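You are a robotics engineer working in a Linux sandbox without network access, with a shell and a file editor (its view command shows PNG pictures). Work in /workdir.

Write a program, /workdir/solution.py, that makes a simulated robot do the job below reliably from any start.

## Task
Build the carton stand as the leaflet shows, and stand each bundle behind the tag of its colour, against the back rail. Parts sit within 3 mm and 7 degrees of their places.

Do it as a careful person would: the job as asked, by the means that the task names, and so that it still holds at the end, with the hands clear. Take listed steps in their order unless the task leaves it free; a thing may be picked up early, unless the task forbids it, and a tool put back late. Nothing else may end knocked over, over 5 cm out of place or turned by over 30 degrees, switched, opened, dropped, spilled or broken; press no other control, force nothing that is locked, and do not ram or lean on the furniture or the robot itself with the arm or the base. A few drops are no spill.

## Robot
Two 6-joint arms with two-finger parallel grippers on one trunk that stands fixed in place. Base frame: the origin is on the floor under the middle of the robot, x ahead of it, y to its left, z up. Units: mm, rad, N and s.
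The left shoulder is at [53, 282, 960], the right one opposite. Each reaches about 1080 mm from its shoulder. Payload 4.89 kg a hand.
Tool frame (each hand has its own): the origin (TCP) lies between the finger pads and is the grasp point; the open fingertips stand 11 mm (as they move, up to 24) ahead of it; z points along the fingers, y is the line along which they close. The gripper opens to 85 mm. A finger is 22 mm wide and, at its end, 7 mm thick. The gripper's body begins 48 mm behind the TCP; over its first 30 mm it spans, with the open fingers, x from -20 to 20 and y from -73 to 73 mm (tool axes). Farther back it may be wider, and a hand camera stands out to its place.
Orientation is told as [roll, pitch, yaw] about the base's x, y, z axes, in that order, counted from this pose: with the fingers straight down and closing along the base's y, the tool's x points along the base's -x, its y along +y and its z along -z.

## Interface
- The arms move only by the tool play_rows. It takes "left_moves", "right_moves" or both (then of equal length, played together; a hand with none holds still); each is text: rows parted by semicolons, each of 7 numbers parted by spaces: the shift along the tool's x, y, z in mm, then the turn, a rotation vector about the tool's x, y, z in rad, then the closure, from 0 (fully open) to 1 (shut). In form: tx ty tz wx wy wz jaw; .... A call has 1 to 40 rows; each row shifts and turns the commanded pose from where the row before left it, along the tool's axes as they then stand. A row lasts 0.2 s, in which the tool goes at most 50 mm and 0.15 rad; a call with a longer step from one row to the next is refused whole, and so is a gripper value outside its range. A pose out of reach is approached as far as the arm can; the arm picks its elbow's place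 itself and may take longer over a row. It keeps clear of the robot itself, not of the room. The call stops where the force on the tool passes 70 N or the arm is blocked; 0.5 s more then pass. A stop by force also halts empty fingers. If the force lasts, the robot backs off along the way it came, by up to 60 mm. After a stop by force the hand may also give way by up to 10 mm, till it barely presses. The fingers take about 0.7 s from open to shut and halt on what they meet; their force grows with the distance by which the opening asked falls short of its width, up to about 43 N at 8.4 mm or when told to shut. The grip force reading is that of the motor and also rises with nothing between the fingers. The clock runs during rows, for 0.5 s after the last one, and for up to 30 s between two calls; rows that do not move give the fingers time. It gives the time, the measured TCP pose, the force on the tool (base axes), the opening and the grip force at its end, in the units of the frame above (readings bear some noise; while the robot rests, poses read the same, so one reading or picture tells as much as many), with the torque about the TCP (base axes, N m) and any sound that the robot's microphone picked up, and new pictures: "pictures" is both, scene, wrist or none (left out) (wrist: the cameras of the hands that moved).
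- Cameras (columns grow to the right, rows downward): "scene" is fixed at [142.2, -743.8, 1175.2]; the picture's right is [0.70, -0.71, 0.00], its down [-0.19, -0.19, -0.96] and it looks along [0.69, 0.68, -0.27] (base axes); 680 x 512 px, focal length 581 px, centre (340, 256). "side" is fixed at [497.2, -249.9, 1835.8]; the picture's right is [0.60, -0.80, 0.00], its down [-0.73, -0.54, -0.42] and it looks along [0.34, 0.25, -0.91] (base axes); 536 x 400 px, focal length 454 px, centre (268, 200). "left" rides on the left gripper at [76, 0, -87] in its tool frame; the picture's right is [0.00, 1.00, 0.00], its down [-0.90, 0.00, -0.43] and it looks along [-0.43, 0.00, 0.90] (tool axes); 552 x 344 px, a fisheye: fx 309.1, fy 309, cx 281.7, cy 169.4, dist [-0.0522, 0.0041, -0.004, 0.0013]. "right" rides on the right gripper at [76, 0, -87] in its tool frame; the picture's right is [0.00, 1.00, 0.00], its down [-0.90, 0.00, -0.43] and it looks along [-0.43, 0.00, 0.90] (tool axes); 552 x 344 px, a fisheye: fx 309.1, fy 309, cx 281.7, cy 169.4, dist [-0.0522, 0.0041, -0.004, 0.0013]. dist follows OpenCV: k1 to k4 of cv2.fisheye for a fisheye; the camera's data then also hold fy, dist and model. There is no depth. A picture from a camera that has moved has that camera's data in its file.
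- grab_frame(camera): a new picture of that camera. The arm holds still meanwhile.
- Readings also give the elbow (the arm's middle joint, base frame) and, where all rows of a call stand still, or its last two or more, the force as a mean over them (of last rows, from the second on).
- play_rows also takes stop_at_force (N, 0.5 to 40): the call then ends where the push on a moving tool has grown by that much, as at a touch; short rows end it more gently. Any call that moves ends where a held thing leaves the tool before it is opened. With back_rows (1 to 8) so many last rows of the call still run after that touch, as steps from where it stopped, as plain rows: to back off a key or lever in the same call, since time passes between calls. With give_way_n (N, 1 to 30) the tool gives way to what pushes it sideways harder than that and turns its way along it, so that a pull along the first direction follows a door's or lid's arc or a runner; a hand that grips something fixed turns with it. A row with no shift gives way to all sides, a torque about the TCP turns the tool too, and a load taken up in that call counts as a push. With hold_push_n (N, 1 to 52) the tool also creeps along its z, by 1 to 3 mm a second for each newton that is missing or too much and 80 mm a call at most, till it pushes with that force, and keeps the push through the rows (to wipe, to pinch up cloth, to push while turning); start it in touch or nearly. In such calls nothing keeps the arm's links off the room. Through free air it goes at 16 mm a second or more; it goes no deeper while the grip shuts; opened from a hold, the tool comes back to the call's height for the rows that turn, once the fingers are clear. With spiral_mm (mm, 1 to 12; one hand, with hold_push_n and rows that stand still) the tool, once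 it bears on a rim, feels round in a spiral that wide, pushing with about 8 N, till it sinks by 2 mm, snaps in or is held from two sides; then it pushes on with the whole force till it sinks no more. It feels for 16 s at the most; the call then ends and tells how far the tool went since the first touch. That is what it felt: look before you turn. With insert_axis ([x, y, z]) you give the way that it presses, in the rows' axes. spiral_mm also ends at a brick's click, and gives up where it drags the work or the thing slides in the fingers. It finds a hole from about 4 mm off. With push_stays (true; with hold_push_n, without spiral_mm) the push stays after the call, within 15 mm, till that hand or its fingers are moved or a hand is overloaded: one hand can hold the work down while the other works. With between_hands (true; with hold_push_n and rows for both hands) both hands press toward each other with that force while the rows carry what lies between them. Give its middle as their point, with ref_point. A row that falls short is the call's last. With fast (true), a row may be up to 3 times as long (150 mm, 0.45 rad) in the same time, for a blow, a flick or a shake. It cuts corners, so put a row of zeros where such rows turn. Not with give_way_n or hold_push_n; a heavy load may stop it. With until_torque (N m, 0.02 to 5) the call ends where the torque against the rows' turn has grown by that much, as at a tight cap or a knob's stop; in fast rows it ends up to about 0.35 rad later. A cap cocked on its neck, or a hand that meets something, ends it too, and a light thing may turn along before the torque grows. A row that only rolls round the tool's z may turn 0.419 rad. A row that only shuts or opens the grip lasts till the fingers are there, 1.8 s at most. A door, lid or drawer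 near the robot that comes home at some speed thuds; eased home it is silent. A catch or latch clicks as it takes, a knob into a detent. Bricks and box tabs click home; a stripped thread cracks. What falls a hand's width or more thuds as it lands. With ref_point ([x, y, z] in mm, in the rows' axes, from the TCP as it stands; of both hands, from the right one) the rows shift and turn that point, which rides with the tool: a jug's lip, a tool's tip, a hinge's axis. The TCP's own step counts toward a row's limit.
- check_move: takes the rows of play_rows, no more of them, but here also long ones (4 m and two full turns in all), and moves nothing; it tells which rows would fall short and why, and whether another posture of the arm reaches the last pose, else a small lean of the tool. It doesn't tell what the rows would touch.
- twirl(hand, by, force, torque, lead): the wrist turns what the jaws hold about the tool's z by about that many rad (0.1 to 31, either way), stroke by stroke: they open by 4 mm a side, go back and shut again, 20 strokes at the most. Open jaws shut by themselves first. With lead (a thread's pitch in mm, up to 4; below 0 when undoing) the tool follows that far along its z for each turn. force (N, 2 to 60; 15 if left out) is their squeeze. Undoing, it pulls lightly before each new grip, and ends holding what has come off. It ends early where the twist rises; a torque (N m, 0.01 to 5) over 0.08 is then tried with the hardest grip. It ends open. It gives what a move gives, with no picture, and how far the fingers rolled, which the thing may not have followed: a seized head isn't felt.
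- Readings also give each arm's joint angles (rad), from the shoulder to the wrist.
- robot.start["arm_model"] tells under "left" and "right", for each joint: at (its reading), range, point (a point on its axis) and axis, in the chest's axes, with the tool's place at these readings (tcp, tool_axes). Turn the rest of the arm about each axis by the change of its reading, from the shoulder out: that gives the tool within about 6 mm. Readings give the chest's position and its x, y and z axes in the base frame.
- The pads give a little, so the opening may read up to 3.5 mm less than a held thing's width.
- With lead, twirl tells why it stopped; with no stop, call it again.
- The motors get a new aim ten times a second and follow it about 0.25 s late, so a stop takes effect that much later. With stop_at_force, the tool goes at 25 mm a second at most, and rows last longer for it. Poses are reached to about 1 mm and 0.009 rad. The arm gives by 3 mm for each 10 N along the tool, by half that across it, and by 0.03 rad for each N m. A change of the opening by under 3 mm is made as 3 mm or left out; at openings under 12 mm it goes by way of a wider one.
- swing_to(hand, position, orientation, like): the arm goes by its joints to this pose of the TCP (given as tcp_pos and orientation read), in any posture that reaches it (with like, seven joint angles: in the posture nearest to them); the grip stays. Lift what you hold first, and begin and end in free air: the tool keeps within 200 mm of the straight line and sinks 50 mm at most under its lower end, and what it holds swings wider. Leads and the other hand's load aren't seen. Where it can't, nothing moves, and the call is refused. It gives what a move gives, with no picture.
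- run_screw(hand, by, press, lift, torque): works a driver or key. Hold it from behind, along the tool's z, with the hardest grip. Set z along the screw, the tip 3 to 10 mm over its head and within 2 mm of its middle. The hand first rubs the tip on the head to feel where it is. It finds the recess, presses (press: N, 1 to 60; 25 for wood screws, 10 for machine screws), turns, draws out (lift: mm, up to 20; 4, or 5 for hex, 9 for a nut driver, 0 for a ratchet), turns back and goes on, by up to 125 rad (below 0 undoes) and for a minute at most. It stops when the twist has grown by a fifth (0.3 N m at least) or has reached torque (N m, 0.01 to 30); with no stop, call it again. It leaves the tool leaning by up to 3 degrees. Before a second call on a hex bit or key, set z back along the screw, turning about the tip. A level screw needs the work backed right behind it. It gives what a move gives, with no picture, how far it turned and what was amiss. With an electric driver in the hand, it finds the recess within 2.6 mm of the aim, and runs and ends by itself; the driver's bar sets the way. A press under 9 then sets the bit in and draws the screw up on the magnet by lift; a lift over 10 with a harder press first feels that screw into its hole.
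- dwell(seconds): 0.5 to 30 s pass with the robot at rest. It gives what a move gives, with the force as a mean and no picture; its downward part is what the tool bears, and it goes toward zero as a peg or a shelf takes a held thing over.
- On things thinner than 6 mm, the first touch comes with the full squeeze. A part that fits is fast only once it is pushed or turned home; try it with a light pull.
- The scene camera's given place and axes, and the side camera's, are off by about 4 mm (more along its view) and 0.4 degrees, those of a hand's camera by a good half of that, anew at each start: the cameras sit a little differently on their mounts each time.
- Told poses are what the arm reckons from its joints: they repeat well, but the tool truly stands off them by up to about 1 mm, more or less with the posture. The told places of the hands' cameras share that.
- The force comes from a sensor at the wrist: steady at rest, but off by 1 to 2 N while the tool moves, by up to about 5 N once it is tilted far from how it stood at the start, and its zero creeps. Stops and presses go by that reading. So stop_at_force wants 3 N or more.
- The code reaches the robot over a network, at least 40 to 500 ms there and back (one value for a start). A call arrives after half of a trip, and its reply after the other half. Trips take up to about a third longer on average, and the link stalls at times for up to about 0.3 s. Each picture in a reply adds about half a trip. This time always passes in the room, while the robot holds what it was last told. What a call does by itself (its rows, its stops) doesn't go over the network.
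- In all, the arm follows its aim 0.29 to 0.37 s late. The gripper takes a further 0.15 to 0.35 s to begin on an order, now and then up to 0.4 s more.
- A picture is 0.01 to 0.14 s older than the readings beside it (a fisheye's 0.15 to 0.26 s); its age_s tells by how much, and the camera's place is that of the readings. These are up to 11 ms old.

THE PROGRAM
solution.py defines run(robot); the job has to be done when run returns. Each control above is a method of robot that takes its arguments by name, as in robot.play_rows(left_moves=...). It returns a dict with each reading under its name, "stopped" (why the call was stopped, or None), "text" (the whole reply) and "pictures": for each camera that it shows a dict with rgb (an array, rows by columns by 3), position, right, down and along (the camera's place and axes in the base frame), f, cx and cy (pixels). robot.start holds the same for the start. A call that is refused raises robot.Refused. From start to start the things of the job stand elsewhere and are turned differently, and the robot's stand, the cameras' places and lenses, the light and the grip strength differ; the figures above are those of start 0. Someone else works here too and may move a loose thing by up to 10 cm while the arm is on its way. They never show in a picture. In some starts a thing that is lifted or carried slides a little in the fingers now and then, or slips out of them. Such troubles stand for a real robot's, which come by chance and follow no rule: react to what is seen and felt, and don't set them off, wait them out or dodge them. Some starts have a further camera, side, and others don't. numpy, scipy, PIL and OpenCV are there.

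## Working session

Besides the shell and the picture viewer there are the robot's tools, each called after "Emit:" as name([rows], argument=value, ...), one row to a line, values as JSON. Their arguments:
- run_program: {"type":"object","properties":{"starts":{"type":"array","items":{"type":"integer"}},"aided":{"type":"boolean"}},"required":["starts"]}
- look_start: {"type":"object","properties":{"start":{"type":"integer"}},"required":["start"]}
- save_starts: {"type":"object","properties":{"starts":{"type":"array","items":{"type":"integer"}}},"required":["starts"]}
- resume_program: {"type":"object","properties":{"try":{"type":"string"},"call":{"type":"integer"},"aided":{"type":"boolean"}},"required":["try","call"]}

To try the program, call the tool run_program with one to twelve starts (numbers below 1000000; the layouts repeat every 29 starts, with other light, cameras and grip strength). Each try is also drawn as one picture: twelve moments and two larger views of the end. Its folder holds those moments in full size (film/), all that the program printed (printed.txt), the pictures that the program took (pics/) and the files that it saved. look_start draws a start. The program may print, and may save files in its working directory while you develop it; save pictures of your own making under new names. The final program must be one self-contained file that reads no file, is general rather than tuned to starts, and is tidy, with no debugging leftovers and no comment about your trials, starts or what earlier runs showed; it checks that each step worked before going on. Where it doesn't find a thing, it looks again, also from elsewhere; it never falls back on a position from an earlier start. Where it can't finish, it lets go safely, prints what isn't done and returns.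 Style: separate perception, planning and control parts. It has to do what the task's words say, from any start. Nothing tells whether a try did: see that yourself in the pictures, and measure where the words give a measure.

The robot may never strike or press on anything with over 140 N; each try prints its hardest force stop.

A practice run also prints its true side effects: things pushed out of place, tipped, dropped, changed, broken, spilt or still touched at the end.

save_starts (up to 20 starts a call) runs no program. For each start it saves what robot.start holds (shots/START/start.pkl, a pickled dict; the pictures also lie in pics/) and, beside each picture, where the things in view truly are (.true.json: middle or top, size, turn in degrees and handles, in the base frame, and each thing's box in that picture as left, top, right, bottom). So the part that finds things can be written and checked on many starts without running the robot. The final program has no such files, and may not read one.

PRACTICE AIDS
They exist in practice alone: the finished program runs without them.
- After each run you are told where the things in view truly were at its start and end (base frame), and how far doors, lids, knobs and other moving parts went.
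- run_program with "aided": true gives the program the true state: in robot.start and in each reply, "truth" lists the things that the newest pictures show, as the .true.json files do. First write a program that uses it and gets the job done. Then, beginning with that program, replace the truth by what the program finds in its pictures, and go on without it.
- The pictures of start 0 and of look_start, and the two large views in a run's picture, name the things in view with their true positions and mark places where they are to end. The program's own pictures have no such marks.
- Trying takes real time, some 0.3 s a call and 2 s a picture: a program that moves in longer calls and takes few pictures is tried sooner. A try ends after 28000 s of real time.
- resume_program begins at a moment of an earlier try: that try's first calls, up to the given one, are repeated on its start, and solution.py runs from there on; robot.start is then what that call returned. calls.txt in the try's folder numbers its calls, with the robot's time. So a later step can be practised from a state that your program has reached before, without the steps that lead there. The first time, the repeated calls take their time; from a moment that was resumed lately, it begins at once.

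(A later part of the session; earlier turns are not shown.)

```bash
cd /workdir; cat src/g_job.py
```

```text
# ======================================================================================
# The job
# ======================================================================================

BENCH_LEVELS = (760, 720, 800, 680, 840)  # the heights at which the board is looked for
BENCH_SPOTS = ((850, 0), (850, -300), (850, 300), (650, 0), (650, -400), (650, 400))
# Looks of the left hand, mirrored for the right: ahead and aside of a spot, and the hand's yaw and pitch.
CALIBRATION_LOOKS = ((0, 0, 0, 15), (0, 0, 90, 0), (0, 0, 0, 45), (0, 0, -90, 0), (0, 0, 150, -30))
SURVEY_LOOKS = (((-60, 40, 0, 15), (-30, 280, 0, 15), (-110, 280, 0, 30)),
                ((-130, 100, 30, 0), (-20, 240, 90, 0), (-60, 420, 0, 15)),
                ((40, 60, 0, 30), (-200, 200, 0, 0), (20, 400, -30, 30)))
CLOSE_LOOKS = (((0, 0, 0, 30), (0, 0, -90, 15)),
               ((60, 60, 0, 15), (-60, 60, -60, 30)),
               ((0, 0, 90, 0), (-100, 0, 0, 0)))
HAUNTS = ((-30, 0, 0), (-30, 360, 0), (-30, -360, 0))  # from the base: where a part is looked for that is not where it fell
SQUEEZE = 5.0  # mm by which the opening asked falls short of a wide part: a moderate grip
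CAGE = 12.5  # an opening that lets a hoop settle but not tip over in its holes
MOST_MOVES = 12  # for one part
PATIENCE = 7  # so many fresh attempts may pass with no further part in its place


class Job:
    def __init__(self, robot):
        self.scene = Scene()
        self.driver = Driver(robot, self.scene)
        self.calibrated = False
        self.haunts = itertools.cycle(HAUNTS)

    # ---- Getting about ----

    def way_for(self, arm, goals):
        """A way to the first of the goals that the arm can get to; the other arm makes room if need be."""
        scene, other = self.scene, self.scene.other(arm)
        corners = route(scene, arm, goals, plain_route)
        if corners is None and not other.held and scene.level is not None:
            self.park(other)
            corners = route(scene, arm, goals, plain_route)
        return corners or route(scene, arm, goals[:2], winding_route)

    def travel(self, arm, *goals, slack=8):
        """Takes the arm to within slack of one of the goals; it goes on where it stopped because its load slid."""
        why = "it has no clear way"
        for _ in range(4):
            corners = self.way_for(arm, goals)
            if corners is None:
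                break
            stopped = self.driver.travel(arm, corners)
            if not stopped and close(arm.tool, corners[-1], slack, slack * DEG / 2):
                return
            why, goals = stopped or "it fell short", [corners[-1]]
            if "left the tool" not in why:
                break
        for goal in goals[:2]:
            self.scene.shun(arm.hand, goal)
        raise Trouble(f"the {arm.hand} arm did not get there: {why}")

    def park(self, arm):
        goals = [rest_pose(self.scene, arm.hand)]
        corners = route(self.scene, arm, goals, plain_route) or route(self.scene, arm, goals, winding_route)
        if corners:
            self.driver.travel(arm, corners)

    def rise(self, arm):
        """Lifts the hand over the height of the tallest part."""
        heights = self.scene.level + TALLEST + np.array([50, 80, 110])
        if arm.tool[2, 3] < heights[0] - 10:
            self.travel(arm, *(raised(arm.hand, arm.tool, height) for height in heights), rest_pose(self.scene, arm.hand), slack=25)

    # ---- Looking ----

    def glance(self, arm, target, distance, yaw=0, pitch=15):
        """A view of the target from about this distance, with the hand turned about so."""
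        scene = self.scene
        wanted = turn(yaw * DEG * Z) @ turn(-pitch * DEG * Y) @ FINGERS_DOWN
        candidates = viewpoints(arm.hand, np.asarray(target, float), (distance, 1.2 * distance))
        space = space_of(scene, arm) if scene.other(arm).held else Space(arm.hand, scene.solids(), scene.fence)
        poses = best_viewpoints(scene, space, arm, candidates, lambda tool: 4 * np.linalg.norm(rotvec_of(tool[:3, :3] @ wanted.T)))
        if poses:
            self.travel(arm, *poses, slack=25)
        return self.driver.look(arm)

    def look_round(self, spot, looks):
        """The views of these looks round a spot of the bench, by each hand that is free."""
        views, centre = [], np.r_[spot[:2], self.scene.base.pose[2, 3]]
        for arm in sorted(self.scene.arms.values(), key=lambda arm: np.linalg.norm(arm.tool[:3, 3] - centre)):
            side = 1 if arm.hand == "left" else -1
            for ahead, aside, yaw, pitch in () if arm.held else looks:
                views.append(self.glance(arm, centre + [ahead, side * aside, 0], 290, side * yaw, pitch))
        return views

    def look_both(self):
        return [self.driver.look(arm) for arm in self.scene.arms.values()]

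    def find_base(self):
        scene, views = self.scene, []
        lowest = min(arm.tool[2, 3] for arm in scene.arms.values())
        scene.fence = Boxes.spanning((0, 2000, -2000, 2000, 0, lowest - 45), (950, 2000, -2000, 2000, 0, 2000))
        for x, y in BENCH_SPOTS:
            views.append(self.glance(scene.arms["left" if y > 0 else "right"], (x, y, BENCH_LEVELS[0]), 400))
            if locate_base(scene, views, BENCH_LEVELS, (500, 1100, -600, 600)):
                scene.fence_in(unsure=True)
                return
        raise Trouble("the base was not found")

    def true_cameras(self):
        self.find_base()
        self.calibrated = calibrate(self.scene, self.look_round(self.scene.base.middle(), CALIBRATION_LOOKS))
        if not self.calibrated:
            raise Trouble("the views of the base did not agree")

    def survey(self):
        """Looks the bench over: checks what is known, and looks again from elsewhere while a part is missing."""
        scene, views = self.scene, []
        for arm in scene.arms.values():
            self.rise(arm)
        try:
            for looks, close_looks in zip(SURVEY_LOOKS, CLOSE_LOOKS):
                scene.fence_in(unsure=True)
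                fresh = self.look_round(scene.base.middle(), looks)
                if not review(scene, fresh):
                    continue
                for spot in [part.lost_at for part in scene.missing() if part.lost_at is not None][:1]:
                    fresh += self.look_round(spot, close_looks)
                views += fresh
                take_stock(scene, views)
                if not scene.missing():
                    scene.taken_stock = True
                    return
            haunt = scene.base.middle() + next(self.haunts)
            for part in scene.missing():
                part.lost_at = haunt
            raise Trouble(f"not found: {', '.join(part.name for part in scene.missing() or [scene.base])}")
        finally:
            scene.fence_in()

    def recheck(self, arm, part):
        """Brings a loose part's pose up to date by a look from where the hand stands."""
        track(self.scene, part, [self.driver.look(arm)])
        if part.pose is None:
            raise Trouble(f"the {part.name} is not where it was thought to be")

    def watch(self, part, watcher, passing):
        """Places the free hand where it sees the base and the part."""
        poses = watching_poses(self.scene, watcher, part, passing)
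        if not poses:
            self.park(watcher)
        elif poses[0] is not watcher.tool:
            self.travel(watcher, *poses, slack=25)

    def measure_in_hand(self, arm):
        """Finds how the held part truly lies in the hand, against the stand as both cameras see it."""
        scene, part = self.scene, arm.held
        seen = fit_in_hand(scene, arm, self.look_both())
        if seen is None:
            scene.shun(scene.other(arm).hand, scene.other(arm).tool)
            raise Trouble(f"the {part.name} was not seen in the hand, over the stand")
        part.pose, arm.grip = seen, arm.grip._replace(in_hand=inverse(arm.tool) @ seen)

    # ---- Moving one part ----

    def grasp(self, arm, part, grip, opening, free):
        """Goes in from the free pose and closes the fingers on the part; backs out if they do not get hold of it."""
        driver, tool = self.driver, tool_for(grip, part.pose)
        if grip.skims:
            way_in, down = unit((tool - free)[:3, 3]), (part.pose @ grip.site)[:3, 2]
            driver.move(arm, [(free, CREEPING), (shifted(tool, -5 * way_in), CAREFUL), (tool, CREEPING / 2),
                              (shifted(tool, 5 * down), CREEPING / 2)], guard=4)
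        else:
            driver.move(arm, [(free, CREEPING), (tool, CAREFUL)], guard=6)
        if close(arm.tool, tool, 6.5 if grip.skims else 3, 3 * DEG):
            driver.set_gap(arm, grip.width - SQUEEZE if grip.width > 30 else 0)
            if -PAD_GIVE < arm.gap - grip.width < 2:
                arm.held, arm.grip = part, grip
                return
        self.release(arm, opening, (free - tool)[:3, 3])
        self.scene.shun(arm.hand, tool)
        raise Trouble(f"the fingers did not get hold of the {part.name}")

    def release(self, arm, opening, way_out):
        arm.held = None
        self.driver.set_gap(arm, opening)
        self.driver.move(arm, [(shifted(self.driver.aims[arm.hand], way_out), 2 * CAREFUL)])

    def pick(self, plan):
        """Takes the part up, unless it has moved since the plan was made."""
        scene, driver, part, access = self.scene, self.driver, plan.part, plan.access
        arm, planned = scene.arms[plan.hand], part.pose
        if in_the_way(scene, arm, (access.free, tool_for(plan.grip, planned), access.lifted)):
            self.park(scene.other(arm))
        self.travel(arm, access.free)
        driver.set_gap(arm, access.opening)
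        if part.seat is None:
            self.recheck(arm, part)
        if close(planned, part.pose, 4, 4 * DEG):
            correction = part.pose @ inverse(planned)
            self.grasp(arm, part, plan.grip, access.opening, correction @ access.free)
            self.lift(arm, plan, correction)

    def lift(self, arm, plan, correction):
        """Lifts the part that the fingers have closed on clear of all else; lets go again if it is caught."""
        driver, part, access, tool = self.driver, plan.part, plan.access, arm.tool
        part.picked_at, part.seat, part.goal = part.pose, None, plan.place
        stopped = driver.move(arm, [(correction @ access.lifted, CAREFUL)], guard=15)
        if stopped and "left the tool" in stopped:
            stopped = driver.move(arm, [(correction @ access.lifted, CAREFUL)], guard=15)
        if stopped:
            driver.move(arm, [(tool, CAREFUL)], guard=8)
            self.release(arm, access.opening, (correction @ access.free - tool)[:3, 3])
            self.scene.shun(arm.hand, tool)
            raise Trouble(f"the {part.name} did not come free: {stopped}")

    def raise_side(self, arm, plan):
        """Comes down on a bundle that lies flat and rolls it up, step by step, so that it rests against the shut fingers."""
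        driver, down = self.driver, plan.touch[:3, 2]
        if not driver.move(arm, [(shifted(plan.touch, -4 * down), CAREFUL), (shifted(plan.touch, 10 * down), CREEPING / 2)], guard=4):
            raise Trouble(f"the fingers did not come down on the {plan.part.name}")
        correction = (arm.tool - plan.touch)[:3, 3] @ down * down
        for tool in plan.arc:
            driver.play(arm, [shifted(tool, correction)] * 2, stop_at_force=40)
        arm.held, arm.grip = plan.part, plan.grip._replace(in_hand=inverse(arm.tool) @ plan.tilted, width=0)
        plan.part.pose = plan.tilted

    def tip_up(self, plan):
        """One hand raises a side of a bundle that lies flat and the other takes it, unless it has moved since the plan was made."""
        scene, driver, part, access = self.scene, self.driver, plan.part, plan.access
        taker, lying = scene.arms[plan.hand], part.pose
        tipper = scene.other(taker)
        self.park(taker)
        self.travel(tipper, plan.above)
        driver.set_gap(tipper, 0)
        self.recheck(tipper, part)
        if not close(lying, part.pose, 2, 2 * DEG):
            return
        scene.shun(tipper.hand, plan.touch)
        try:
            self.raise_side(tipper, plan)
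            self.travel(taker, access.free)
            driver.set_gap(taker, access.opening)
            if (tipper.tool - driver.aims[tipper.hand])[2, 3] < 1.2:
                raise Trouble(f"the {part.name} did not stay up")
            self.grasp(taker, part, plan.grip, access.opening, access.free)
        finally:
            part.pose = lying
            self.release(tipper, 0, -45 * tipper.tool[:3, 2])
        self.park(tipper)
        self.lift(taker, plan, np.eye(4))

    def hand_over(self, plan):
        """Passes the held part to the other hand, unless it is seen to lie otherwise than planned."""
        part, taker = plan.part, self.scene.arms[plan.hand]
        giver = self.scene.other(taker)
        offering = tool_for(giver.grip, plan.meeting)
        self.travel(giver, offering)
        self.travel(taker, plan.access.free)
        self.driver.set_gap(taker, plan.access.opening)
        self.measure_in_hand(giver)
        if not close(plan.meeting, part.pose, 4, 5 * DEG):
            return
        self.grasp(taker, part, plan.grip, plan.access.opening, part.pose @ inverse(plan.meeting) @ plan.access.free)
        self.release(giver, plan.release.opening, (plan.release.free - offering)[:3, 3])

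    def lower(self, arm, plan, feeling):
        """Lowers the held part straight into its place; tells whether it got far enough to settle there."""
        driver, base = self.driver, self.scene.base
        goal = tool_for(arm.grip, base.pose @ plan.drop_off)
        height, upright = (arm.tool - goal)[2, 3], plan.drop_off is plan.place
        allowed = max(2.5, upright * ENTRY_DEPTH[plan.part.kind] / 2)
        if plan.part.kind == "bundle":
            short = -4 * base.pose[:3, 0]
            if driver.move(arm, [(shifted(goal, short + height * Z), CREEPING), (shifted(goal, short + 2 * Z), CAREFUL)], guard=5):
                return False
            driver.move(arm, [(shifted(goal, 2 * Z - short / 8), CREEPING / 2)], guard=4)
            driver.move(arm, [(shifted(driver.aims[arm.hand], -3.5 * Z), CREEPING / 2)], guard=5)
        else:
            driver.move(arm, [(shifted(goal, (height - 5) * Z), CREEPING)], guard=8)
            driver.move(arm, [(shifted(goal, -2.0 * upright * Z), CREEPING)], guard=6)
            if feeling and (arm.tool - goal)[2, 3] > allowed:
                driver.feel_for_hole(arm)
        return (arm.tool - goal)[2, 3] < allowed

    def put(self, plan):
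        """Carries the held part over its place and sets it in, unless it is seen to lie otherwise than planned."""
        scene, driver, part, access = self.scene, self.driver, plan.part, plan.access
        arm, base = scene.arms[plan.hand], scene.base
        put_down = tool_for(plan.grip, base.pose @ plan.drop_off)
        over = inverse(base.pose) @ access.lifted @ plan.grip.in_hand
        self.travel(arm, access.lifted)
        self.watch(part, scene.other(arm), (put_down, access.free))
        for attempt in range(4):
            self.measure_in_hand(arm)
            if not close(put_down, tool_for(arm.grip, base.pose @ plan.drop_off), 6, 4 * DEG):
                return
            if self.lower(arm, plan, feeling=attempt > 0):
                break
            driver.move(arm, [(tool_for(arm.grip, base.pose @ over), CAREFUL)])
        else:
            scene.shun(arm.hand, put_down)
            raise Trouble(f"the {part.name} did not go in")
        if part.kind == "hoop" and arm.grip.width < CAGE:
            driver.set_gap(arm, CAGE)
        self.release(arm, access.opening, (access.free - put_down)[:3, 3])
        seen = fit_by_stand(scene, part, self.look_both(), guesses_in_place(scene, part, plan.place))
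        if seen is None:
            part.lose()
            raise Trouble(f"the {part.name} was not seen in its place")
        note(scene, part, seen)
        if not part.in_place():
            scene.shun(arm.hand, put_down)

    # ---- The leaflet's steps ----

    def advance(self):
        """Makes the moves that the leaflet's steps ask for, in their order; tells whether there were any."""
        moves = []
        while due := parts_due(self.scene):
            plan = next_move(self.scene, due)
            if plan is None or moves.count(plan.part) == MOST_MOVES:
                raise Trouble(f"no hand gets the {(plan.part if plan else due[0]).name} to its place")
            moves.append(plan.part)
            {Pick: self.pick, Tip: self.tip_up, Pass: self.hand_over, Put: self.put}[type(plan)](plan)
        return bool(moves)

    def build(self):
        """Works until a look over the whole bench shows all in place; after any trouble it looks first."""
        most_placed, attempts = 0, 0
        while attempts < PATIENCE:
            try:
                if not self.calibrated:
                    self.true_cameras()
                self.survey()
                if not self.advance():
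                    return True
            except Trouble as trouble:
                print(f"Looking again: {trouble}.")
            placed = sum(part.in_place() for part in self.scene.seated())
            most_placed, attempts = (placed, 0) if placed > most_placed else (most_placed, attempts + 1)
        return False

    def set_down(self, arm):
        """Lets go of the held part where it was taken from, or failing that on whatever is under it."""
        plan = Mover(self.scene, arm.held).back()
        with suppress(Trouble):
            if plan:
                self.put(plan)
        if arm.held:
            self.driver.move(arm, [(shifted(arm.tool, (self.scene.level - arm.tool[2, 3]) * Z), CAREFUL)], guard=5)
            self.release(arm, arm.grip.width + 10, 60 * Z)

    def withdraw(self):
        for arm in self.scene.arms.values():
            with suppress(Trouble):
                if arm.held:
                    self.set_down(arm)
        for arm in self.scene.arms.values() if self.scene.level else ():
            with suppress(Trouble):
                self.park(arm)


def run(robot):
    job = Job(robot)
    done = job.build()
    job.withdraw()
    undone = [part.name for part in job.scene.parts[1:] if not part.in_place()]
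    if done:
        print("The stand is built, and each bundle stands behind its tag against the back rail.")
    else:
        print(f"Not done: {', '.join(undone) or 'the last look over the stand'}.")
```

```bash
cd /workdir; sed -n 1,340p src/d_perception.py
```

```text
# ======================================================================================
# Perception
# ======================================================================================

# For each tint: the mix of red, green and blue that is high on it, and the least step that counts as an edge.
TINTS = {"yellow": ((0.6, 0.4, -1.0), 7.0), "bright": ((0.5, 0.5, 0.0), 12.0), "dark": ((-1.3, 0.0, 0.3), 12.0),
         "grey": ((-1.0, 0.0, 1.1), 7.0), "red": ((1.0, -1.25, 0.0), 8.0), "orange": ((1.0, -1.2, 0.0), 6.0),
         "green": ((-1.0, 1.0, 0.0), 9.0), "blue": ((-1.0, 0.0, 1.0), 10.0)}
HUES = {"yellow": (43, 10), "red": (2, 11), "orange": (25, 7), "green": (130, 35), "blue": (220, 25)}

# How far a fit may move a pose, as standard deviations of its twist.
STILL = np.array([0.8, 0.8, 0.5, 0.003, 0.003, 0.012])
RESTING = np.array([5, 5, 1.0, 0.006, 0.006, 0.1])
AT_ANY_HEIGHT = np.array([30, 30, 30, 0.005, 0.005, 0.2])
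FREE = np.array([4, 4, 4, 0.08, 0.08, 0.08])
SEATED = np.array([1.0, 1.0, 0.6, 0.012, 0.012, 0.012])
RIDING = SEATED / 2
PINCHED = np.array([1.2, 0.6, 1.2, 0.008, 0.015, 0.005])
SLIDING = np.array([5, 0.6, 5, 0.02, 0.12, 0.01])
ROLLING = np.array([0, 0, 0, 0.04, 0, 0])  # what a hoop has more in its holes
ARM_ERROR = np.array([0.6, 0.6, 0.6, 0.001, 0.001, 0.001])
MOUNT_ERROR = np.array([3, 3, 4, 0.006, 0.006, 0.006])
GLOOM = 45.0  # where the picture is darker, a missing edge tells nothing
GRAZE, GLOSSY_GRAZE = 0.2, 0.45  # sines of the angles under which a matt face and a glossy one lose their tint
BLOOM = 0.5  # pixels by which a whole outline may look too wide or too narrow
# How far edges are looked for, round by round, in mm.
NEAR, MIDDLING, FAR = (2, 1.5, 1), (5, 3, 2, 1.5, 1), (10, 6, 4, 2.5, 1.5, 1)


class Lens:
    """A camera's projection, in its own axes: right, down, along."""

    def __init__(self, picture):
        self.focal = np.array([picture["f"], picture.get("fy", picture["f"])])
        self.centre = np.array([picture["cx"], picture["cy"]])
        self.terms = np.r_[np.asarray(picture["dist"], float)[::-1], 1.0]
        self.size = np.array(picture["rgb"].shape[1::-1])

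    def project(self, points):
        radius = np.hypot(points[..., 0], points[..., 1]) + 1e-9
        angle = np.minimum(np.arctan2(radius, points[..., 2]), 1.4)
        scale = angle * np.polyval(self.terms, angle ** 2) / radius
        return points[..., :2] * scale[..., None] * self.focal + self.centre

    def shows(self, pixels, border=4):
        return ((pixels > border) & (pixels < self.size - 1 - border)).all(-1)


class View:
    """One picture of a hand camera, with the camera's pose and the robot's own parts in its way."""

    def __init__(self, picture, arm, scene):
        self.hand, self.lens, self.scene = arm.hand, Lens(picture), scene
        axes = frame(np.array(picture["down"], float), np.array(picture["along"], float))
        self.pose = pose(picture["position"], axes) @ arm.camera_fix
        self.blind = Boxes.joined(other.boxes(with_camera=other is not arm) for other in scene.arms.values())
        rgb = cv2.GaussianBlur(np.asarray(picture["rgb"], np.float32), (0, 0), 0.6)
        self.rgb = rgb * (150 / max(np.percentile(rgb[..., 1], 90), 30))
        self._channels, self._likeness = {}, {}

    def project(self, points):
        return self.lens.project(apply(inverse(self.pose), points))

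    def before_bench(self, points):
        """Which points are seen against the bench round the kit, not against the leaflet or whatever lies about."""
        eye = self.pose[:3, 3]
        share = (eye[2] - (self.scene.level or 0)) / np.maximum(eye[2] - points[:, 2], 1e-3)
        return self.scene.on_bench(eye + share[:, None] * (points - eye))

    def channel(self, tint):
        if tint not in self._channels:
            self._channels[tint] = self.rgb @ np.float32(TINTS[tint][0])
        return self._channels[tint]

    def likeness(self, tint):
        """From 0 to about 1: how much each pixel looks like the tint."""
        if tint not in self._likeness:
            hue, _, value = cv2.split(cv2.cvtColor(cv2.GaussianBlur(self.rgb, (0, 0), 0.8), cv2.COLOR_RGB2HSV))
            if tint in HUES:
                middle, width = HUES[tint]
                saturation = np.ptp(self.rgb, axis=2) / (value + 15)
                like = np.exp(-0.5 * (((hue - middle + 180) % 360 - 180) / width) ** 2) * (saturation - 0.15) / 0.4
                if tint in ("red", "orange"):
                    like *= np.clip((self.channel(tint) / (value + 15) - 0.02) / 0.15, 0, 1)
            elif tint == "grey":
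                like = (2 * self.rgb[..., 2] - self.rgb[..., 0] - 60) / 100
            else:
                like = (cv2.morphologyEx(self.channel(tint), cv2.MORPH_TOPHAT, np.ones((17, 17))) - 15) / 60
            self._likeness[tint] = np.clip(like, 0, 1).astype(np.float32)
        return self._likeness[tint]


def sample(image, pixels):
    pixels = np.asarray(pixels, np.float32)
    return cv2.remap(image, pixels[..., 0], pixels[..., 1], cv2.INTER_LINEAR, borderMode=cv2.BORDER_REPLICATE)


# ---- Fitting shapes to edges ---------------------------------------------------------

Outline = namedtuple("Outline", "index points pixels tangent across slope crease faint")


def outline(lens, camera, shape, where, blockers):
    """The shape's edge points that the camera sees.

    tangent and across are the edge's directions in the picture, slope is how far the point's
    picture moves across the edge, outward, as the point shifts. At a crease a top meets a side
    of the same tint, and only the light tells them apart. Creases are faint, and so are the
    edges of a face that is seen at a graze.
    """
    eye, rotation, to_camera = camera[:3, 3], where[:3, :3], inverse(camera)
    points = apply(where, shape.points)
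    along, outward, normals, beside = (axis @ rotation.T for axis in (shape.along, shape.outward, shape.normals, shape.beside))
    sight = unit(points - eye)
    wire, tip, fold = shape.forms == WIRE, shape.forms == TIP, shape.beside.any(1)
    outward[wire] = unit(np.cross(along[wire], sight[wire]))
    along[tip] = unit(np.cross(outward[tip], sight[tip]))
    outward[tip] = np.cross(sight[tip], along[tip])
    points[wire | tip] += WIRE_RADIUS * outward[wire | tip]
    pixels = lens.project(apply(to_camera, points))
    facing, facing_beside = -dot(normals, sight), -dot(beside, sight)
    crease = (facing_beside > 0.15) & ((normals - beside)[:, 2] > 0.6)
    seen = (wire | tip | ((facing > 0) & (crease | (facing_beside <= 0)))) & (abs(dot(along, sight)) < 0.95)
    index = np.flatnonzero(seen & lens.shows(pixels))
    points, pixels, outward, crease = points[index], pixels[index], outward[index], crease[index]
    motion = (lens.project(apply(to_camera, points[:, None] + 0.1 * np.eye(3))) - pixels[:, None]) / 0.1
    tangent = unit(np.einsum("nji,nj->ni", motion, along[index]))
    across = tangent[:, ::-1] * [1, -1]
    across *= np.sign(np.einsum("ni,nji,nj->n", across, motion, outward))[:, None]
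    slope = np.einsum("ni,nji->nj", across, motion)
    pitch = dot(slope, outward) + 1e-9
    inside = points - np.minimum(2.5 / pitch, 4)[:, None] * outward
    hidden = (blockers.grown(1.2).hides(eye, np.vstack([points, inside])).reshape(2, -1).any(0)
              | shape.boxes.at(where).grown(1.0).hides(eye, points - 16 * sight[index]))
    keep = ~hidden & ((pitch * shape.depths[index] > 2.5) | (fold[index] & ~crease))
    faint = crease | ((shape.forms == FLAT) & (facing < (GLOSSY_GRAZE if shape.kind == "tag" else GRAZE)))[index]
    return Outline(*(column[keep] for column in (index, points, pixels, tangent, across, slope, crease, faint)))


Edges = namedtuple("Edges", "points slope miss found scale")


def find_edges(view, camera, shape, where, blockers, reach):
    """Looks across each visible edge of the shape, reach mm to both sides, for that edge in the picture.

    For each edge point: miss is how many pixels farther out the edge was found, found whether
    it was, and scale the pixels that 1 mm takes.
    """
    index, points, pixels, tangent, across, slope, crease, faint = outline(view.lens, camera, shape, where, blockers)
    if not len(index):
        return Edges(points, slope, np.zeros(0), np.zeros(0, bool), np.zeros(0))
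    scale = np.linalg.norm(slope, axis=1)
    span = np.clip(reach * scale, 2.0, 30.0)
    steps = np.arange(-np.ceil(span.max()) - 0.5, np.ceil(span.max()) + 0.6, 0.5)
    tints = np.where(crease, "bright", shape.tints[index])
    least = np.array([TINTS[tint][1] for tint in tints])

    def drops(origins):
        """By how much the tint falls off outward, at each step from the origins."""
        line = origins[:, None] + np.arange(steps[0] - 1, steps[-1] + 1.1, 0.5)[:, None] * across[:, None]
        profile = np.zeros(line.shape[:2])
        for tint in set(tints):
            rows = tints == tint
            profile[rows] = np.mean([sample(view.channel(tint), line[rows] + k * tangent[rows, None]) for k in (-1, 0, 1)], 0)
        return profile[:, :-4] - profile[:, 4:]

    drop = drops(pixels)
    strength = np.maximum(drop, 0)
    if shape.wires:
        other_side = -drops(pixels - 2 * WIRE_RADIUS * scale[:, None] * across) * (shape.forms[index] == WIRE)[:, None]
        strength = np.sqrt(strength * (np.maximum(cv2.dilate(other_side, np.ones((1, 5))), 0) + least[:, None]))
    peaks = (drop[:, 1:-1] >= drop[:, :-2]) & (drop[:, 1:-1] > drop[:, 2:]) & (abs(steps[1:-1]) <= span[:, None])
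    worth = peaks * strength[:, 1:-1] * np.exp(-0.5 * (steps[1:-1] / (0.8 * span[:, None])) ** 2)
    best, rows = worth.argmax(1) + 1, np.arange(len(index))
    before, top, after = (drop[rows, best + k] for k in (-1, 0, 1))
    miss = steps[best] + np.clip(0.25 * (after - before) / np.maximum(2 * top - before - after, 1e-6), -0.25, 0.25)
    found = (worth.max(1) > 0) & (top > least)
    lit = sample(view.rgb, pixels[:, None] + np.array([-2.5, 2.5])[:, None] * across[:, None]).max((1, 2)) > GLOOM
    telling = lit & ~faint & view.before_bench(points)
    return Edges(*(column[found | telling] for column in (points, slope, miss, found, scale)))


def lever(edges, pivot):
    """How each edge point's picture moves with a twist along and about the pivot's axes."""
    return np.hstack([edges.slope @ pivot[:3, :3], np.cross(edges.points - pivot[:3, 3], edges.slope) @ pivot[:3, :3]])


def support_of(rows, hits):
    """How well the edges that were found bear out a pose, from 0 to 1.

    It is their share of all visible edges, but less where those that tell of some one way of
    moving are missing, as the ends are for a rail that has slid along its length.
    """
    rows = rows / (np.linalg.norm(rows[:, :3], axis=1, keepdims=True) + 1e-9) * np.repeat([1, 0.008], 3)
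    found, visible = (some.T @ some + 2 * np.eye(6) for some in (rows[hits], rows))
    return min(hits.sum() / max(len(hits), 1), 0.3 + np.linalg.eigvals(np.linalg.solve(visible, found)).real.min())


class Item:
    """A shape to be fitted: a first guess at its pose, and its leeway along and about the axes of a pivot."""

    def __init__(self, shape, guess, leeway, pivot=None, rides=False):
        self.shape, self.guess, self.leeway = shape, guess, leeway
        self.pivot = pose(apply(guess, shape.middle)) if pivot is None else pivot
        self.rides = rides  # whether it also moves with the first item of the fit

    def motion(self, twist):
        return self.pivot @ nudged(np.eye(4), twist) @ inverse(self.pivot)


Fit = namedtuple("Fit", "pose support count")


def fit(views, items, others, reaches, mounts=None):
    """Fits the items' poses to the edges in the views, all together; gives a Fit for each.

    others are the boxes that may hide them. Each view's own pose gives by the arm's error. With
    mounts, a dict, the cameras' true places on the hands are fitted too and entered there. count
    is the number of visible edge points; the first item's include those of all that ride on it.
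    """
    hands = sorted({view.hand for view in views}) if mounts is not None else []
    leeway = np.concatenate([item.leeway for item in items] + [ARM_ERROR] * len(views) + [MOUNT_ERROR] * len(hands))
    state = np.zeros((len(leeway) // 6, 6))
    rounds, repeats = [*reaches, None], 3
    while rounds:
        reach = rounds.pop(0)
        motions = [item.motion(twist) for item, twist in zip(items, state)]
        motions = [motions[0] @ motion if item.rides else motion for item, motion in zip(items, motions)]
        poses = [motion @ item.guess for item, motion in zip(items, motions)]
        bodies = [item.shape.boxes.at(where) for item, where in zip(items, poses)]
        normal, pull = np.diag(leeway ** -2.0), -state.ravel() / leeway ** 2
        levers, hits = [[] for _ in items], [[] for _ in items]
        for (v, view), (i, item) in itertools.product(enumerate(views, len(items)), enumerate(items)):
            m = len(items) + len(views) + hands.index(view.hand) if hands else None
            camera = (view.pose @ nudged(np.eye(4), state[m]) if hands else view.pose) @ nudged(np.eye(4), state[v])
            blockers = Boxes.joined([others, view.blind, *bodies[:i], *bodies[i + 1:]])
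            edges = find_edges(view, camera, item.shape, poses[i], blockers, reach or 1)
            rows = np.zeros((len(edges.miss), *state.shape))
            rows[:, [v, m] if hands else [v]] = -lever(edges, camera)[:, None]
            for k in (i, 0) if item.rides else (i,):
                rows[:, k] = lever(edges, motions[k] @ items[k].pivot)
                levers[k].append(rows[:, k])
                hits[k].append(edges.found & (abs(edges.miss) < np.maximum(0.8 * edges.scale, 1.2)))
            rows = rows.reshape(len(rows), state.size)
            width = np.maximum(0.4 * (reach or 1) * edges.scale, 0.8)
            weight = edges.found / (1 + (edges.miss / width) ** 2) ** 2
            weighted = rows.T * weight
            weighted -= np.outer(weighted.sum(1), weight) / (weight.sum() + BLOOM ** -2)
            normal += weighted @ rows
            pull += weighted @ edges.miss
        if reach:
            step = np.linalg.solve(normal, pull).reshape(-1, 6)
            state += step
            if repeats and reach > 2 and abs(step[:len(items), :3]).max() > reach / 3:
                rounds, repeats = [reach, *rounds], repeats - 1
    if hands:
        mounts.update({hand: nudged(np.eye(4), twist) for hand, twist in zip(hands, state[-len(hands):])})
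    return [Fit(where, support_of(np.vstack(levers[i]), np.concatenate(hits[i])), sum(map(len, hits[i])))
            for i, where in enumerate(poses)]


def likeliest(views, trials, others):
    """Makes each trial, (items, reaches), till one fits well; a later one counts only if it is clearly better."""
    best, best_worth = None, -1
    for items, reaches in trials:
        fits = fit(views, items, others, reaches)
        worth = (fits[0].support + fits[-1].support * min(1, fits[-1].count / 60)) / 2
        if worth > best_worth + 0.05:
            best, best_worth = fits, worth
        if best_worth > 0.92:
            break
    return best


def convincing(result):
    return result.count >= 30 and result.support >= 0.68


def beyond_doubt(result):
    return result.count > 100 and result.support > 0.85


def refuted(result, least_count=30):
    return result.count >= least_count and result.support < 0.5


def clearest(views, shape, where, blockers):
    """The few views that show the shape at this pose best."""
    def shown(view):
        return np.linalg.norm(outline(view.lens, view.pose, shape, where, Boxes.joined([blockers, view.blind])).slope)

    return sorted(views, key=shown)[-4:]


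# ---- Searching -----------------------------------------------------------------------

def top_pattern(shape, heading, cell):
    """The upright shape from above as a template that sums to zero, and the height of what it shows."""
    rotation = turn(heading * Z)
    tops = [corners @ rotation.T for corners, normal in shape.faces if normal[2] > 0.9]
    wires = [ends @ rotation.T for ends in shape.wires]
    height = max(piece[:, 2].max() for piece in tops + wires)
    rim = 50 if shape.kind == "base" else 10
    half = int((np.linalg.norm(shape.boxes.corners()[..., :2], axis=-1).max() + 1.5 * rim) / cell)
    inside, body = np.zeros((2, 2 * half + 1, 2 * half + 1), np.uint8)

    def pixels(points):
        return np.round((points[:, :2] / cell + half) * 16).astype(np.int32)

    for corners in tops:
        cv2.fillConvexPoly(inside, pixels(corners), 1, shift=4)
    for ends in wires:
        if ends[:, 2].min() > height - 2:
            cv2.polylines(inside, [pixels(ends)], False, 1, max(1, int(2 * WIRE_RADIUS / cell) - 1), shift=4)
    for corners in shape.boxes.corners():
        cv2.fillConvexPoly(body, cv2.convexHull(pixels(corners @ rotation.T)), 1, shift=4)
    ring = int(rim / cell) * 2 + 1
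    outside = cv2.dilate(body, np.ones((ring, ring), np.uint8)) * (1 - inside)
    return (inside / inside.sum() - outside / outside.sum()).astype(np.float32), height


def search_upright(views, shape, level, area, count, others):
    """First guesses at the shape's pose, best first, where it stands upright on a top at this level.

    area is (x0, x1, y0, y1). The views are laid flat at the height of the shape's top and compared
    with its pattern at every heading.
    """
    cell = {"base": 4.0, "rail": 3.0, "bundle": 3.0}.get(shape.kind, 2.0)
    origin_z = level - shape.boxes.corners()[..., 2].min()
    template, height = top_pattern(shape, 0, cell)
    pad = len(template) // 2
    xs, ys = (np.arange(low - pad * cell, high + pad * cell, cell) for low, high in (area[:2], area[2:]))
    plane = np.stack([*np.meshgrid(xs, ys), np.full((len(ys), len(xs)), origin_z + height)], -1)
    total, weights = np.zeros((2, *plane.shape[:2]), np.float32)
    for view in views:
        pixels = view.project(plane)
        coarse, hiding = plane[::4, ::4], Boxes.joined([view.blind, others]).grown(1.2)
        hidden = np.array([hiding.hides(view.pose[:3, 3], row) for row in coarse], np.float32)
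        clear = cv2.resize(hidden, plane.shape[1::-1]) < 0.1
        weight = view.lens.shows(pixels) * clear * (300 / np.linalg.norm(plane - view.pose[:3, 3], axis=2)) ** 2
```

```bash
cd /workdir; sed -n 340,673p src/d_perception.py
```

```text
        weight = view.lens.shows(pixels) * clear * (300 / np.linalg.norm(plane - view.pose[:3, 3], axis=2)) ** 2
        total += weight * sample(view.likeness(shape.tint), pixels)
        weights += weight
    flat = (total + 0.03 * total.sum() / max(weights.sum(), 1e-6)) / (weights + 0.03)
    step = {"base": 5, "rail": 3, "tag": 12}.get(shape.kind, 6) * DEG
    headings = np.arange(0, np.pi / 2 if shape.kind == "base" else np.pi, step)
    scores = np.array([cv2.matchTemplate(flat.astype(np.float32), top_pattern(shape, heading, cell)[0], cv2.TM_CCORR)
                       for heading in headings])
    best, which = scores.max(0), scores.argmax(0)
    guesses = []
    while len(guesses) < count and best.max() > 0.08:
        row, column = np.unravel_index(best.argmax(), best.shape)
        guesses.append(pose((xs[column + pad], ys[row + pad], origin_z), turn(headings[which[row, column]] * Z)))
        cv2.circle(best, (int(column), int(row)), int(14 / cell), 0, -1)
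    return guesses


def tinted_cells(views, tint, cells, others):
    """For a block of points in space: how much each has the tint in all views that see it, if they do from well apart."""
    likeness, shown = [], []
    for view in views:
        pixels = view.project(cells.reshape(-1, *cells.shape[2:]))
        shown.append(view.lens.shows(pixels).ravel())
        likeness.append(sample(view.likeness(tint), pixels).ravel() * shown[-1])
    likely = np.flatnonzero(np.sum(likeness, 0) > 0.2 * np.maximum(np.sum(shown, 0), 4))
    likeness, shown, points = np.array(likeness)[:, likely], np.array(shown)[:, likely], cells.reshape(-1, 3)[likely]
    for view, row in zip(views, shown):
        hiding = Boxes.joined([view.blind, others]).grown(1.2)
        for some in np.array_split(np.flatnonzero(row), row.sum() // 1000 + 1):
            row[some] = ~hiding.hides(view.pose[:3, 3], points[some])
    votes, count = shown & (likeness > 0.3), shown.sum(0)
    sights = sum(row[:, None] * unit(points - view.pose[:3, 3]) for view, row in zip(views, votes))
    parallax = votes.sum(0) - np.linalg.norm(sights, axis=1)
    mean = np.exp((shown * np.log(likeness + 0.1)).sum(0) / (count + 1e-9))
    tinted = np.zeros(cells.shape[:3], np.float32)
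    on_bench = (votes & [view.before_bench(points) for view in views]).any(0)
    tinted.flat[likely] = (on_bench & (votes.sum(0) >= 3) & (parallax > 0.08)) * (mean - 0.3 / (count + 1))
    return tinted


def on_its_sides(where):
    """The rail's pose rolled about its length till it lies level, on a wide side and on a narrow one."""
    along = where[:3, 1]
    level = unit(np.cross(along, Z))
    return [pose(where[:3, 3], frame(along, up)) for up in (level, np.cross(level, along))]


def search_fallen(views, shape, spot, level, others, cell=3.0):
    """First guesses at the shape's pose, best first, however it may lie round this spot.

    Poses are drawn by chance through the space that has the shape's tint, and the best are bred on.
    Faces count as they are turned up to the light: they should have the tint, and what is beside them not.
    """
    size = np.array([130, 130, 68])
    corner = np.r_[spot[:2] - cell * size[:2] / 2, level - 3.5 * cell]
    tint = tinted_cells(views, shape.tint, corner + cell * np.indices(size).transpose(1, 2, 3, 0), others)
    tint = np.pad(tint[1:-1, 1:-1, 1:-1], 1)
    tinted = tint > 0.35
    if tinted.sum() < 10:
        return []
    distance, chance = distance_transform_edt(~tinted) * cell, np.random.default_rng(0)
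    some = chance.choice(np.flatnonzero(shape.tints == shape.tint), 40 if shape.wires else 64, replace=False)
    outward = np.cross(shape.along, Y)[some] if shape.wires else shape.outward[some]
    core = shape.points[some] - shape.middle - (0 if shape.wires else 2.5 * outward + shape.normals[some])
    probes = np.vstack([core, core + 9 * outward])

    def scores(middles, rotations, blur):
        at = (middles[:, None] + probes @ rotations.transpose(0, 2, 1) - corner) / cell
        inner, outer = np.split(np.ravel_multi_index(np.round(at).astype(int).transpose(2, 0, 1), size, mode="clip"), 2, 1)
        merit = np.exp(-0.5 * (distance.flat[inner] / blur) ** 2) + tint.flat[inner] - tint.flat[outer]
        light = np.clip(0.25 + rotations[:, 2] @ shape.normals[some].T, 0, 1)
        return (light * merit * (at[:, :len(core), 2] > -1)).sum(1) / light.sum(1)

    draws = 80000
    rotations = Rotation.from_quat(chance.normal(size=(draws, 4))).as_matrix()
    middles = corner + cell * chance.choice(np.argwhere(tinted), draws) - np.einsum("nij,nj->ni", rotations, chance.choice(core, draws))
    worth = scores(middles, rotations, 8)
    for blur, keep in ((8, 1200), (7, 800), (6, 500), (5, 300), (4, 200), (3, 150), (2.5, 100), (2, 60), (2, 60)):
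        best = np.argsort(-worth)[:keep].repeat(30)
        twists = chance.normal(0, 0.7 * blur, (len(best), 6)) * chance.random((len(best), 1))
        middles = middles[best] + twists[:, :3]
        rotations = Rotation.from_rotvec(twists[:, 3:] / core.std(0).max() / 1.5).as_matrix() @ rotations[best]
        worth = scores(middles, rotations, blur)
        best = worth.reshape(keep, 30).argmax(1) + 30 * np.arange(keep)
        middles, rotations, worth = middles[best], rotations[best], worth[best]
    found, guesses = [pose(middles[k], rotations[k]) for k in np.argsort(-worth)], []
    for guess in [way for where in found for way in (*on_its_sides(where), where)] if shape.kind == "rail" else found:
        guess = guess @ pose(-shape.middle)
        if all(np.linalg.norm(apply(guess, shape.points[some])[:, None] - apply(other, shape.points), axis=2).min(1).max() > 5
               for other in guesses):
            guesses.append(guess)
        if len(guesses) == 9:
            break
    return guesses


# ---- Keeping track of the parts ------------------------------------------------------

def resting(shape, where, level):
    """The nearest pose in which the shape lies flat on a top at this level."""
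    axis = np.argmax(abs(where[2, :3]))
    up = where[:3, axis] * np.sign(where[2, axis])
    flat = pose(where[:3, 3], turn(unit(np.cross(up, Z)) * np.arccos(min(up[2], 1))) @ where[:3, :3])
    return shifted(flat, (level - shape.boxes.at(flat).corners()[..., 2].min()) * Z)


def holder_at(scene, part, where):
    """The piece of holder round a part, if at this pose it stands in one; only parts as laid out tell where holders are."""
    floor = scene.level + HOLDER_FLOOR
    on_base = abs(apply(inverse(scene.base.pose), where[:3, 3])[:2]).max() < BASE_HALF
    if part.kind not in HOLDER_PIECES or on_base or where[2, 2] < 0.98 or abs(where[2, 3] - floor) > 5:
        return None
    known = Boxes.joined(other.holder for other in scene.parts if other.kind == part.kind)
    if part.picked_at is not None and known.distance_to(Boxes(where[:3, 3], (1, 1, 1))) > 0:
        return None
    return Boxes.spanning(HOLDER_PIECES[part.kind]).at(resting(part.shape, where, floor))


def note(scene, part, where):
    """Notes where a part is; one that all but lies flat on the board, the base or its holder's floor is taken to."""
    on_base, holder = inverse(scene.base.pose) @ where, holder_at(scene, part, where)
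    part.pose, part.lost_at = where, None
    part.seat = on_base if any(close(on_base, place, *AT_PLACE) for place in part.places) else None
    part.holder = holder or part.holder
    for height in () if part.seat is not None else (HOLDER_FLOOR,) if holder else (0, BASE_THICKNESS):
        flat = resting(part.shape, where, scene.level + height)
        if close(where, flat, 2.0, 1.5 * DEG):
            part.pose = flat


def right_way_up(shape, where, views, blockers):
    """Of the two ways in which a box can lie here: that with a tag's letter or a bundle's bands on top, else the more upright."""
    def in_sight(view, points):
        hidden = Boxes.joined([blockers, view.blind]).hides(view.pose[:3, 3], points)
        return view.lens.shows(view.project(points)).all() and not hidden.any()

    ways = [where, where @ pose(2 * shape.middle, turn(np.pi * X))] if shape.kind != "hoop" else [where]
    merits = np.array([way[2, 2] for way in ways])
    for view in views if shape.kind == "tag" else ():
        facing = unit(apply(inverse(where), view.pose[:3, 3]))[0]
        letter = [(np.sign(facing) * TAG_SIZE[0] / 2, y, LETTER_HEIGHT + z) for y in range(-8, 9, 2) for z in range(-6, 7, 2)]
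        patches = np.array([apply(way, letter) for way in ways])
        if in_sight(view, patches.reshape(-1, 3)):
            merits += abs(facing) * sample(view.rgb, view.project(patches)).min(2).mean(1) / 3
    for view, (n, way), (corners, normal) in itertools.product(views, enumerate(ways), shape.faces if shape.kind == "bundle" else ()):
        patch = apply(way, (corners + corners.mean(0)) / 2)
        facing = unit(view.pose[:3, 3] - patch[0]) @ way[:3, 2]
        if normal[2] > 0 and facing > 0.15 and in_sight(view, patch):
            merits[n] += 10 * facing * (sample(view.likeness(shape.tint), view.project(patch[None])).mean() - 0.25)
    return ways[merits.argmax()]


def fit_part(scene, part, views, guesses):
    """Fits one part by itself; guesses are (item, reaches), the likeliest first."""
    where = guesses[0][0].guess
    others = Boxes.joined([scene.solids(without=[part]), holder_at(scene, part, where) or Boxes()])
    return likeliest(clearest(views, part.shape, where, others), [([item], reaches) for item, reaches in guesses], others)[0]


def track(scene, part, views):
    """Brings a part's pose up to date, or takes it as lost where the views show that it is no longer there.

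    What is sunk in the stand can hardly move and is often all but hidden, so it takes more to think otherwise of it.
    A loose part that is in full view and has moved is searched for afresh unless it fits beyond doubt.
    """
    sunk = part.seat is not None and ENTRY_DEPTH[part.kind] > 0
    loose = [(Item(part.shape, part.pose, leeway), reaches) for leeway, reaches in ((STILL, NEAR), (RESTING, FAR), (FREE, FAR))]
    result = fit_part(scene, part, views, guesses_in_place(scene, part, part.seat) if sunk else loose)
    moved = not close(result.pose, part.pose, 2.5, 3 * DEG)
    if sunk:
        seen = moved and beyond_doubt(result)
        gone = refuted(result, 130) and not scene.missing()
    else:
        seen = beyond_doubt(result) if moved and result.count > 100 else convincing(result)
        gone = refuted(result) or moved and result.count >= 30
    if seen:
        note(scene, part, result.pose)
    elif gone:
        part.lose()


def stand_items(scene, where, leeway, without=None):
    """The base at this pose, with the parts that sit in it."""
    return [Item(scene.base.shape, where, leeway)] + [Item(part.shape, where @ part.seat, RIDING, rides=True)
                                                      for part in scene.seated() if part is not without]


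def round_stand(scene, without=None):
    return scene.solids(without=[scene.base, *scene.seated(), without])


def track_stand(scene, views):
    """Brings the base's pose up to date; False where the views show that it is no longer there."""
    base = scene.base
    trials = [(stand_items(scene, base.pose, leeway), reaches) for leeway, reaches in ((STILL, NEAR), (RESTING, FAR))]
    result = likeliest(clearest(views, base.shape, base.pose, Boxes()), trials, round_stand(scene))[0]
    if convincing(result):
        scene.set_base(resting(base.shape, result.pose, scene.level))
    return not refuted(result)


def fit_by_stand(scene, part, views, guesses):
    """Fits a part together with the stand, so that the cameras' own errors cancel; gives its pose or None.

    guesses are (item, reaches) for the part, the likeliest first.
    """
    base = scene.base
    trials = ((stand_items(scene, base.pose, STILL if reaches is NEAR else RESTING, part) + [item], reaches)
              for item, reaches in guesses)
    stand, *_, result = likeliest(views, trials, round_stand(scene, part))
    if refuted(stand) or not convincing(result):
        return None
    scene.set_base(resting(base.shape, stand.pose, scene.level))
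    return base.pose @ inverse(stand.pose) @ result.pose


def guesses_in_hand(scene, arm, views):
    """How the held part may lie: as it was gripped, or as it best fits of the ways to slide and swing between the pads."""
    part, pivot = arm.held, arm.held.pose @ arm.grip.site
    yield Item(part.shape, part.pose, PINCHED, pivot), NEAR
    plumb = pose(pivot[:3, 3], frame(Z + 0.1 * pivot[:3, 2], pivot[:3, 1]))
    slips = itertools.product((0, 10, -10), (0, -10, -20, 8), (0, 0.22, -0.22, 0.45, -0.45, 0.75, -0.75, 1.1, -1.1))
    poses = [plumb @ pose((aside, up, 0), turn(swing * Z)) @ inverse(plumb) @ part.pose
             for aside, up, swing in sorted(slips, key=lambda slip: np.linalg.norm(np.multiply(slip, (1.5, 1, 40))))]
    trials = [([Item(part.shape, where, SLIDING, pivot)], FAR) for where in poses]
    yield Item(part.shape, likeliest(views, trials, scene.solids(without=[part]))[0].pose, SLIDING, pivot), MIDDLING


def fit_in_hand(scene, arm, views):
    """The held part's pose, or None. A tag's shaded face may show no colour to the other camera; then the hand's own will do."""
    seen = fit_by_stand(scene, arm.held, views, guesses_in_hand(scene, arm, views))
    if seen is None and arm.held.kind == "tag":
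        own = [view for view in views if view.hand == arm.hand]
        seen = fit_by_stand(scene, arm.held, own, guesses_in_hand(scene, arm, own))
    return seen


def guesses_in_place(scene, part, place):
    """How a part may lie that was let go in this place: seated, or caught on the way."""
    where = scene.base.pose @ place
    pivot = where @ pose(ENTRY_DEPTH[part.kind] / 2 * Z)
    return [(Item(part.shape, where, SEATED + ROLLING * (part.kind == "hoop"), pivot), MIDDLING),
            (Item(part.shape, where, FREE), FAR)]


def locate_base(scene, views, levels, area):
    """Searches the area for the base, on a top near one of these levels; tells whether it was found."""
    shape, others, fits = scene.base.shape, round_stand(scene), []
    for level in levels:
        for guess in search_upright(views, shape, level, area, 1, others):
            rough = fit(views, [Item(shape, guess, AT_ANY_HEIGHT)], others, (16, 12, 8, 6))[0].pose
            for quarter in range(4):
                turned = rough @ pose(rotation=turn(quarter * np.pi / 2 * Z))
                fits.append(fit(views, stand_items(scene, turned, AT_ANY_HEIGHT), others, FAR[1:])[0])
    best = max(filter(convincing, fits), key=lambda result: result.support, default=None)
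    if best is None or best.support < 0.8:
        return False
    scene.level = scene.level or best.pose[2, 3] - BASE_THICKNESS
    scene.set_base(resting(shape, best.pose, scene.level))
    return True


def calibrate(scene, views):
    """Finds how the cameras truly sit on the hands, from views of the base; tells whether they showed it."""
    base, mounts = scene.base, {}
    result = fit(views, [Item(base.shape, base.pose, AT_ANY_HEIGHT)], Boxes(), (8, 6, 4, 3, 2, 1.5, 1), mounts)[0]
    if result.support < 0.8:
        return False
    for hand, mount in mounts.items():
        scene.arms[hand].camera_fix = scene.arms[hand].camera_fix @ mount
    scene.level = result.pose[2, 3] - BASE_THICKNESS
    scene.set_base(resting(base.shape, result.pose, scene.level))
    return True


def locate(scene, parts, views):
    """Searches for these parts, which look alike: in their places, fallen, in their holder, or upright on a top."""
    def taken():
        return Boxes.joined(part.boxes().grown(2) for part in scene.located()[1:])

    def accept(result):
        if waiting and scene.on_bench(apply(result.pose, shape.middle)) and shape.boxes.at(result.pose).distance_to(taken()) > -5:
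            part = waiting.pop(0)
            note(scene, part, right_way_up(shape, result.pose, views, scene.solids(without=[part])))

    shape, waiting, doubtful = parts[0].shape, list(parts), []
    lost = [part for part in parts if part.lost_at is not None]
    x, y = scene.base.pose[:2, 3]
    heights = (HOLDER_FLOOR,) if shape.kind in HOLDER_PIECES else (0, BASE_THICKNESS)[:1 + bool(lost)]
    guesses = [(scene.base.pose @ place, FREE / 2) for part in lost[:1] for place in part.places[::2]]
    guesses += [(guess, FREE) for part in lost for guess in search_fallen(views, shape, part.lost_at, scene.level, scene.solids())]
    for height in heights:
        upright = search_upright(views, shape, scene.level + height, (x - 330, x + 230, y - 560, y + 560),
                                 30 if shape.kind == "hoop" else 8, taken())
        guesses += [(guess, RESTING) for guess in upright
                    if shape.kind not in HOLDER_PIECES or any(holder_at(scene, part, guess) for part in parts)]
    for guess, leeway in guesses:
        if waiting and shape.boxes.at(guess).distance_to(taken()) > -7:
            result = fit_part(scene, waiting[0], views, [(Item(shape, guess, leeway), FAR)])
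            if beyond_doubt(result):
                accept(result)
            elif convincing(result) and result.count > 60:
                doubtful.append(result)
    for result in sorted(doubtful, key=lambda result: -result.support * result.count ** 0.25):
        accept(result)


def take_stock(scene, views):
    """Searches the views for the parts that are missing; tags come last, as the bands have their colours."""
    groups = [[part] for part in (*scene.bundles[::-1], scene.rail)] + [scene.hoops]
    for step in (groups, [[tag] for tag in scene.tags]):
        known = -1
        while known < len(scene.located()) and (step is groups or all(part.pose is not None for part in scene.bundles)):
            known = len(scene.located())
            for group in step:
                missing = [part for part in group if part.pose is None]
                if missing:
                    locate(scene, missing, views)


def review(scene, views):
    """Brings up to date all that is not in a hand, the bundles in their bays closely; tells whether the base was seen."""
    x, y = scene.base.pose[:2, 3]
    if not (track_stand(scene, views) or locate_base(scene, views, [scene.level], (x - 160, x + 160, y - 160, y + 160))):
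        return False
    for part in scene.located()[1:]:
        if not scene.holder_of(part):
            track(scene, part, views)
    for bundle in (bundle for bundle in scene.bundles if bundle.seat is not None):
        best = clearest(views, bundle.shape, bundle.pose, scene.solids(without=[bundle]))
        seen = fit_by_stand(scene, bundle, best, [(Item(bundle.shape, bundle.pose, RESTING), MIDDLING)])
        note(scene, bundle, bundle.pose if seen is None else seen)
    return True
```

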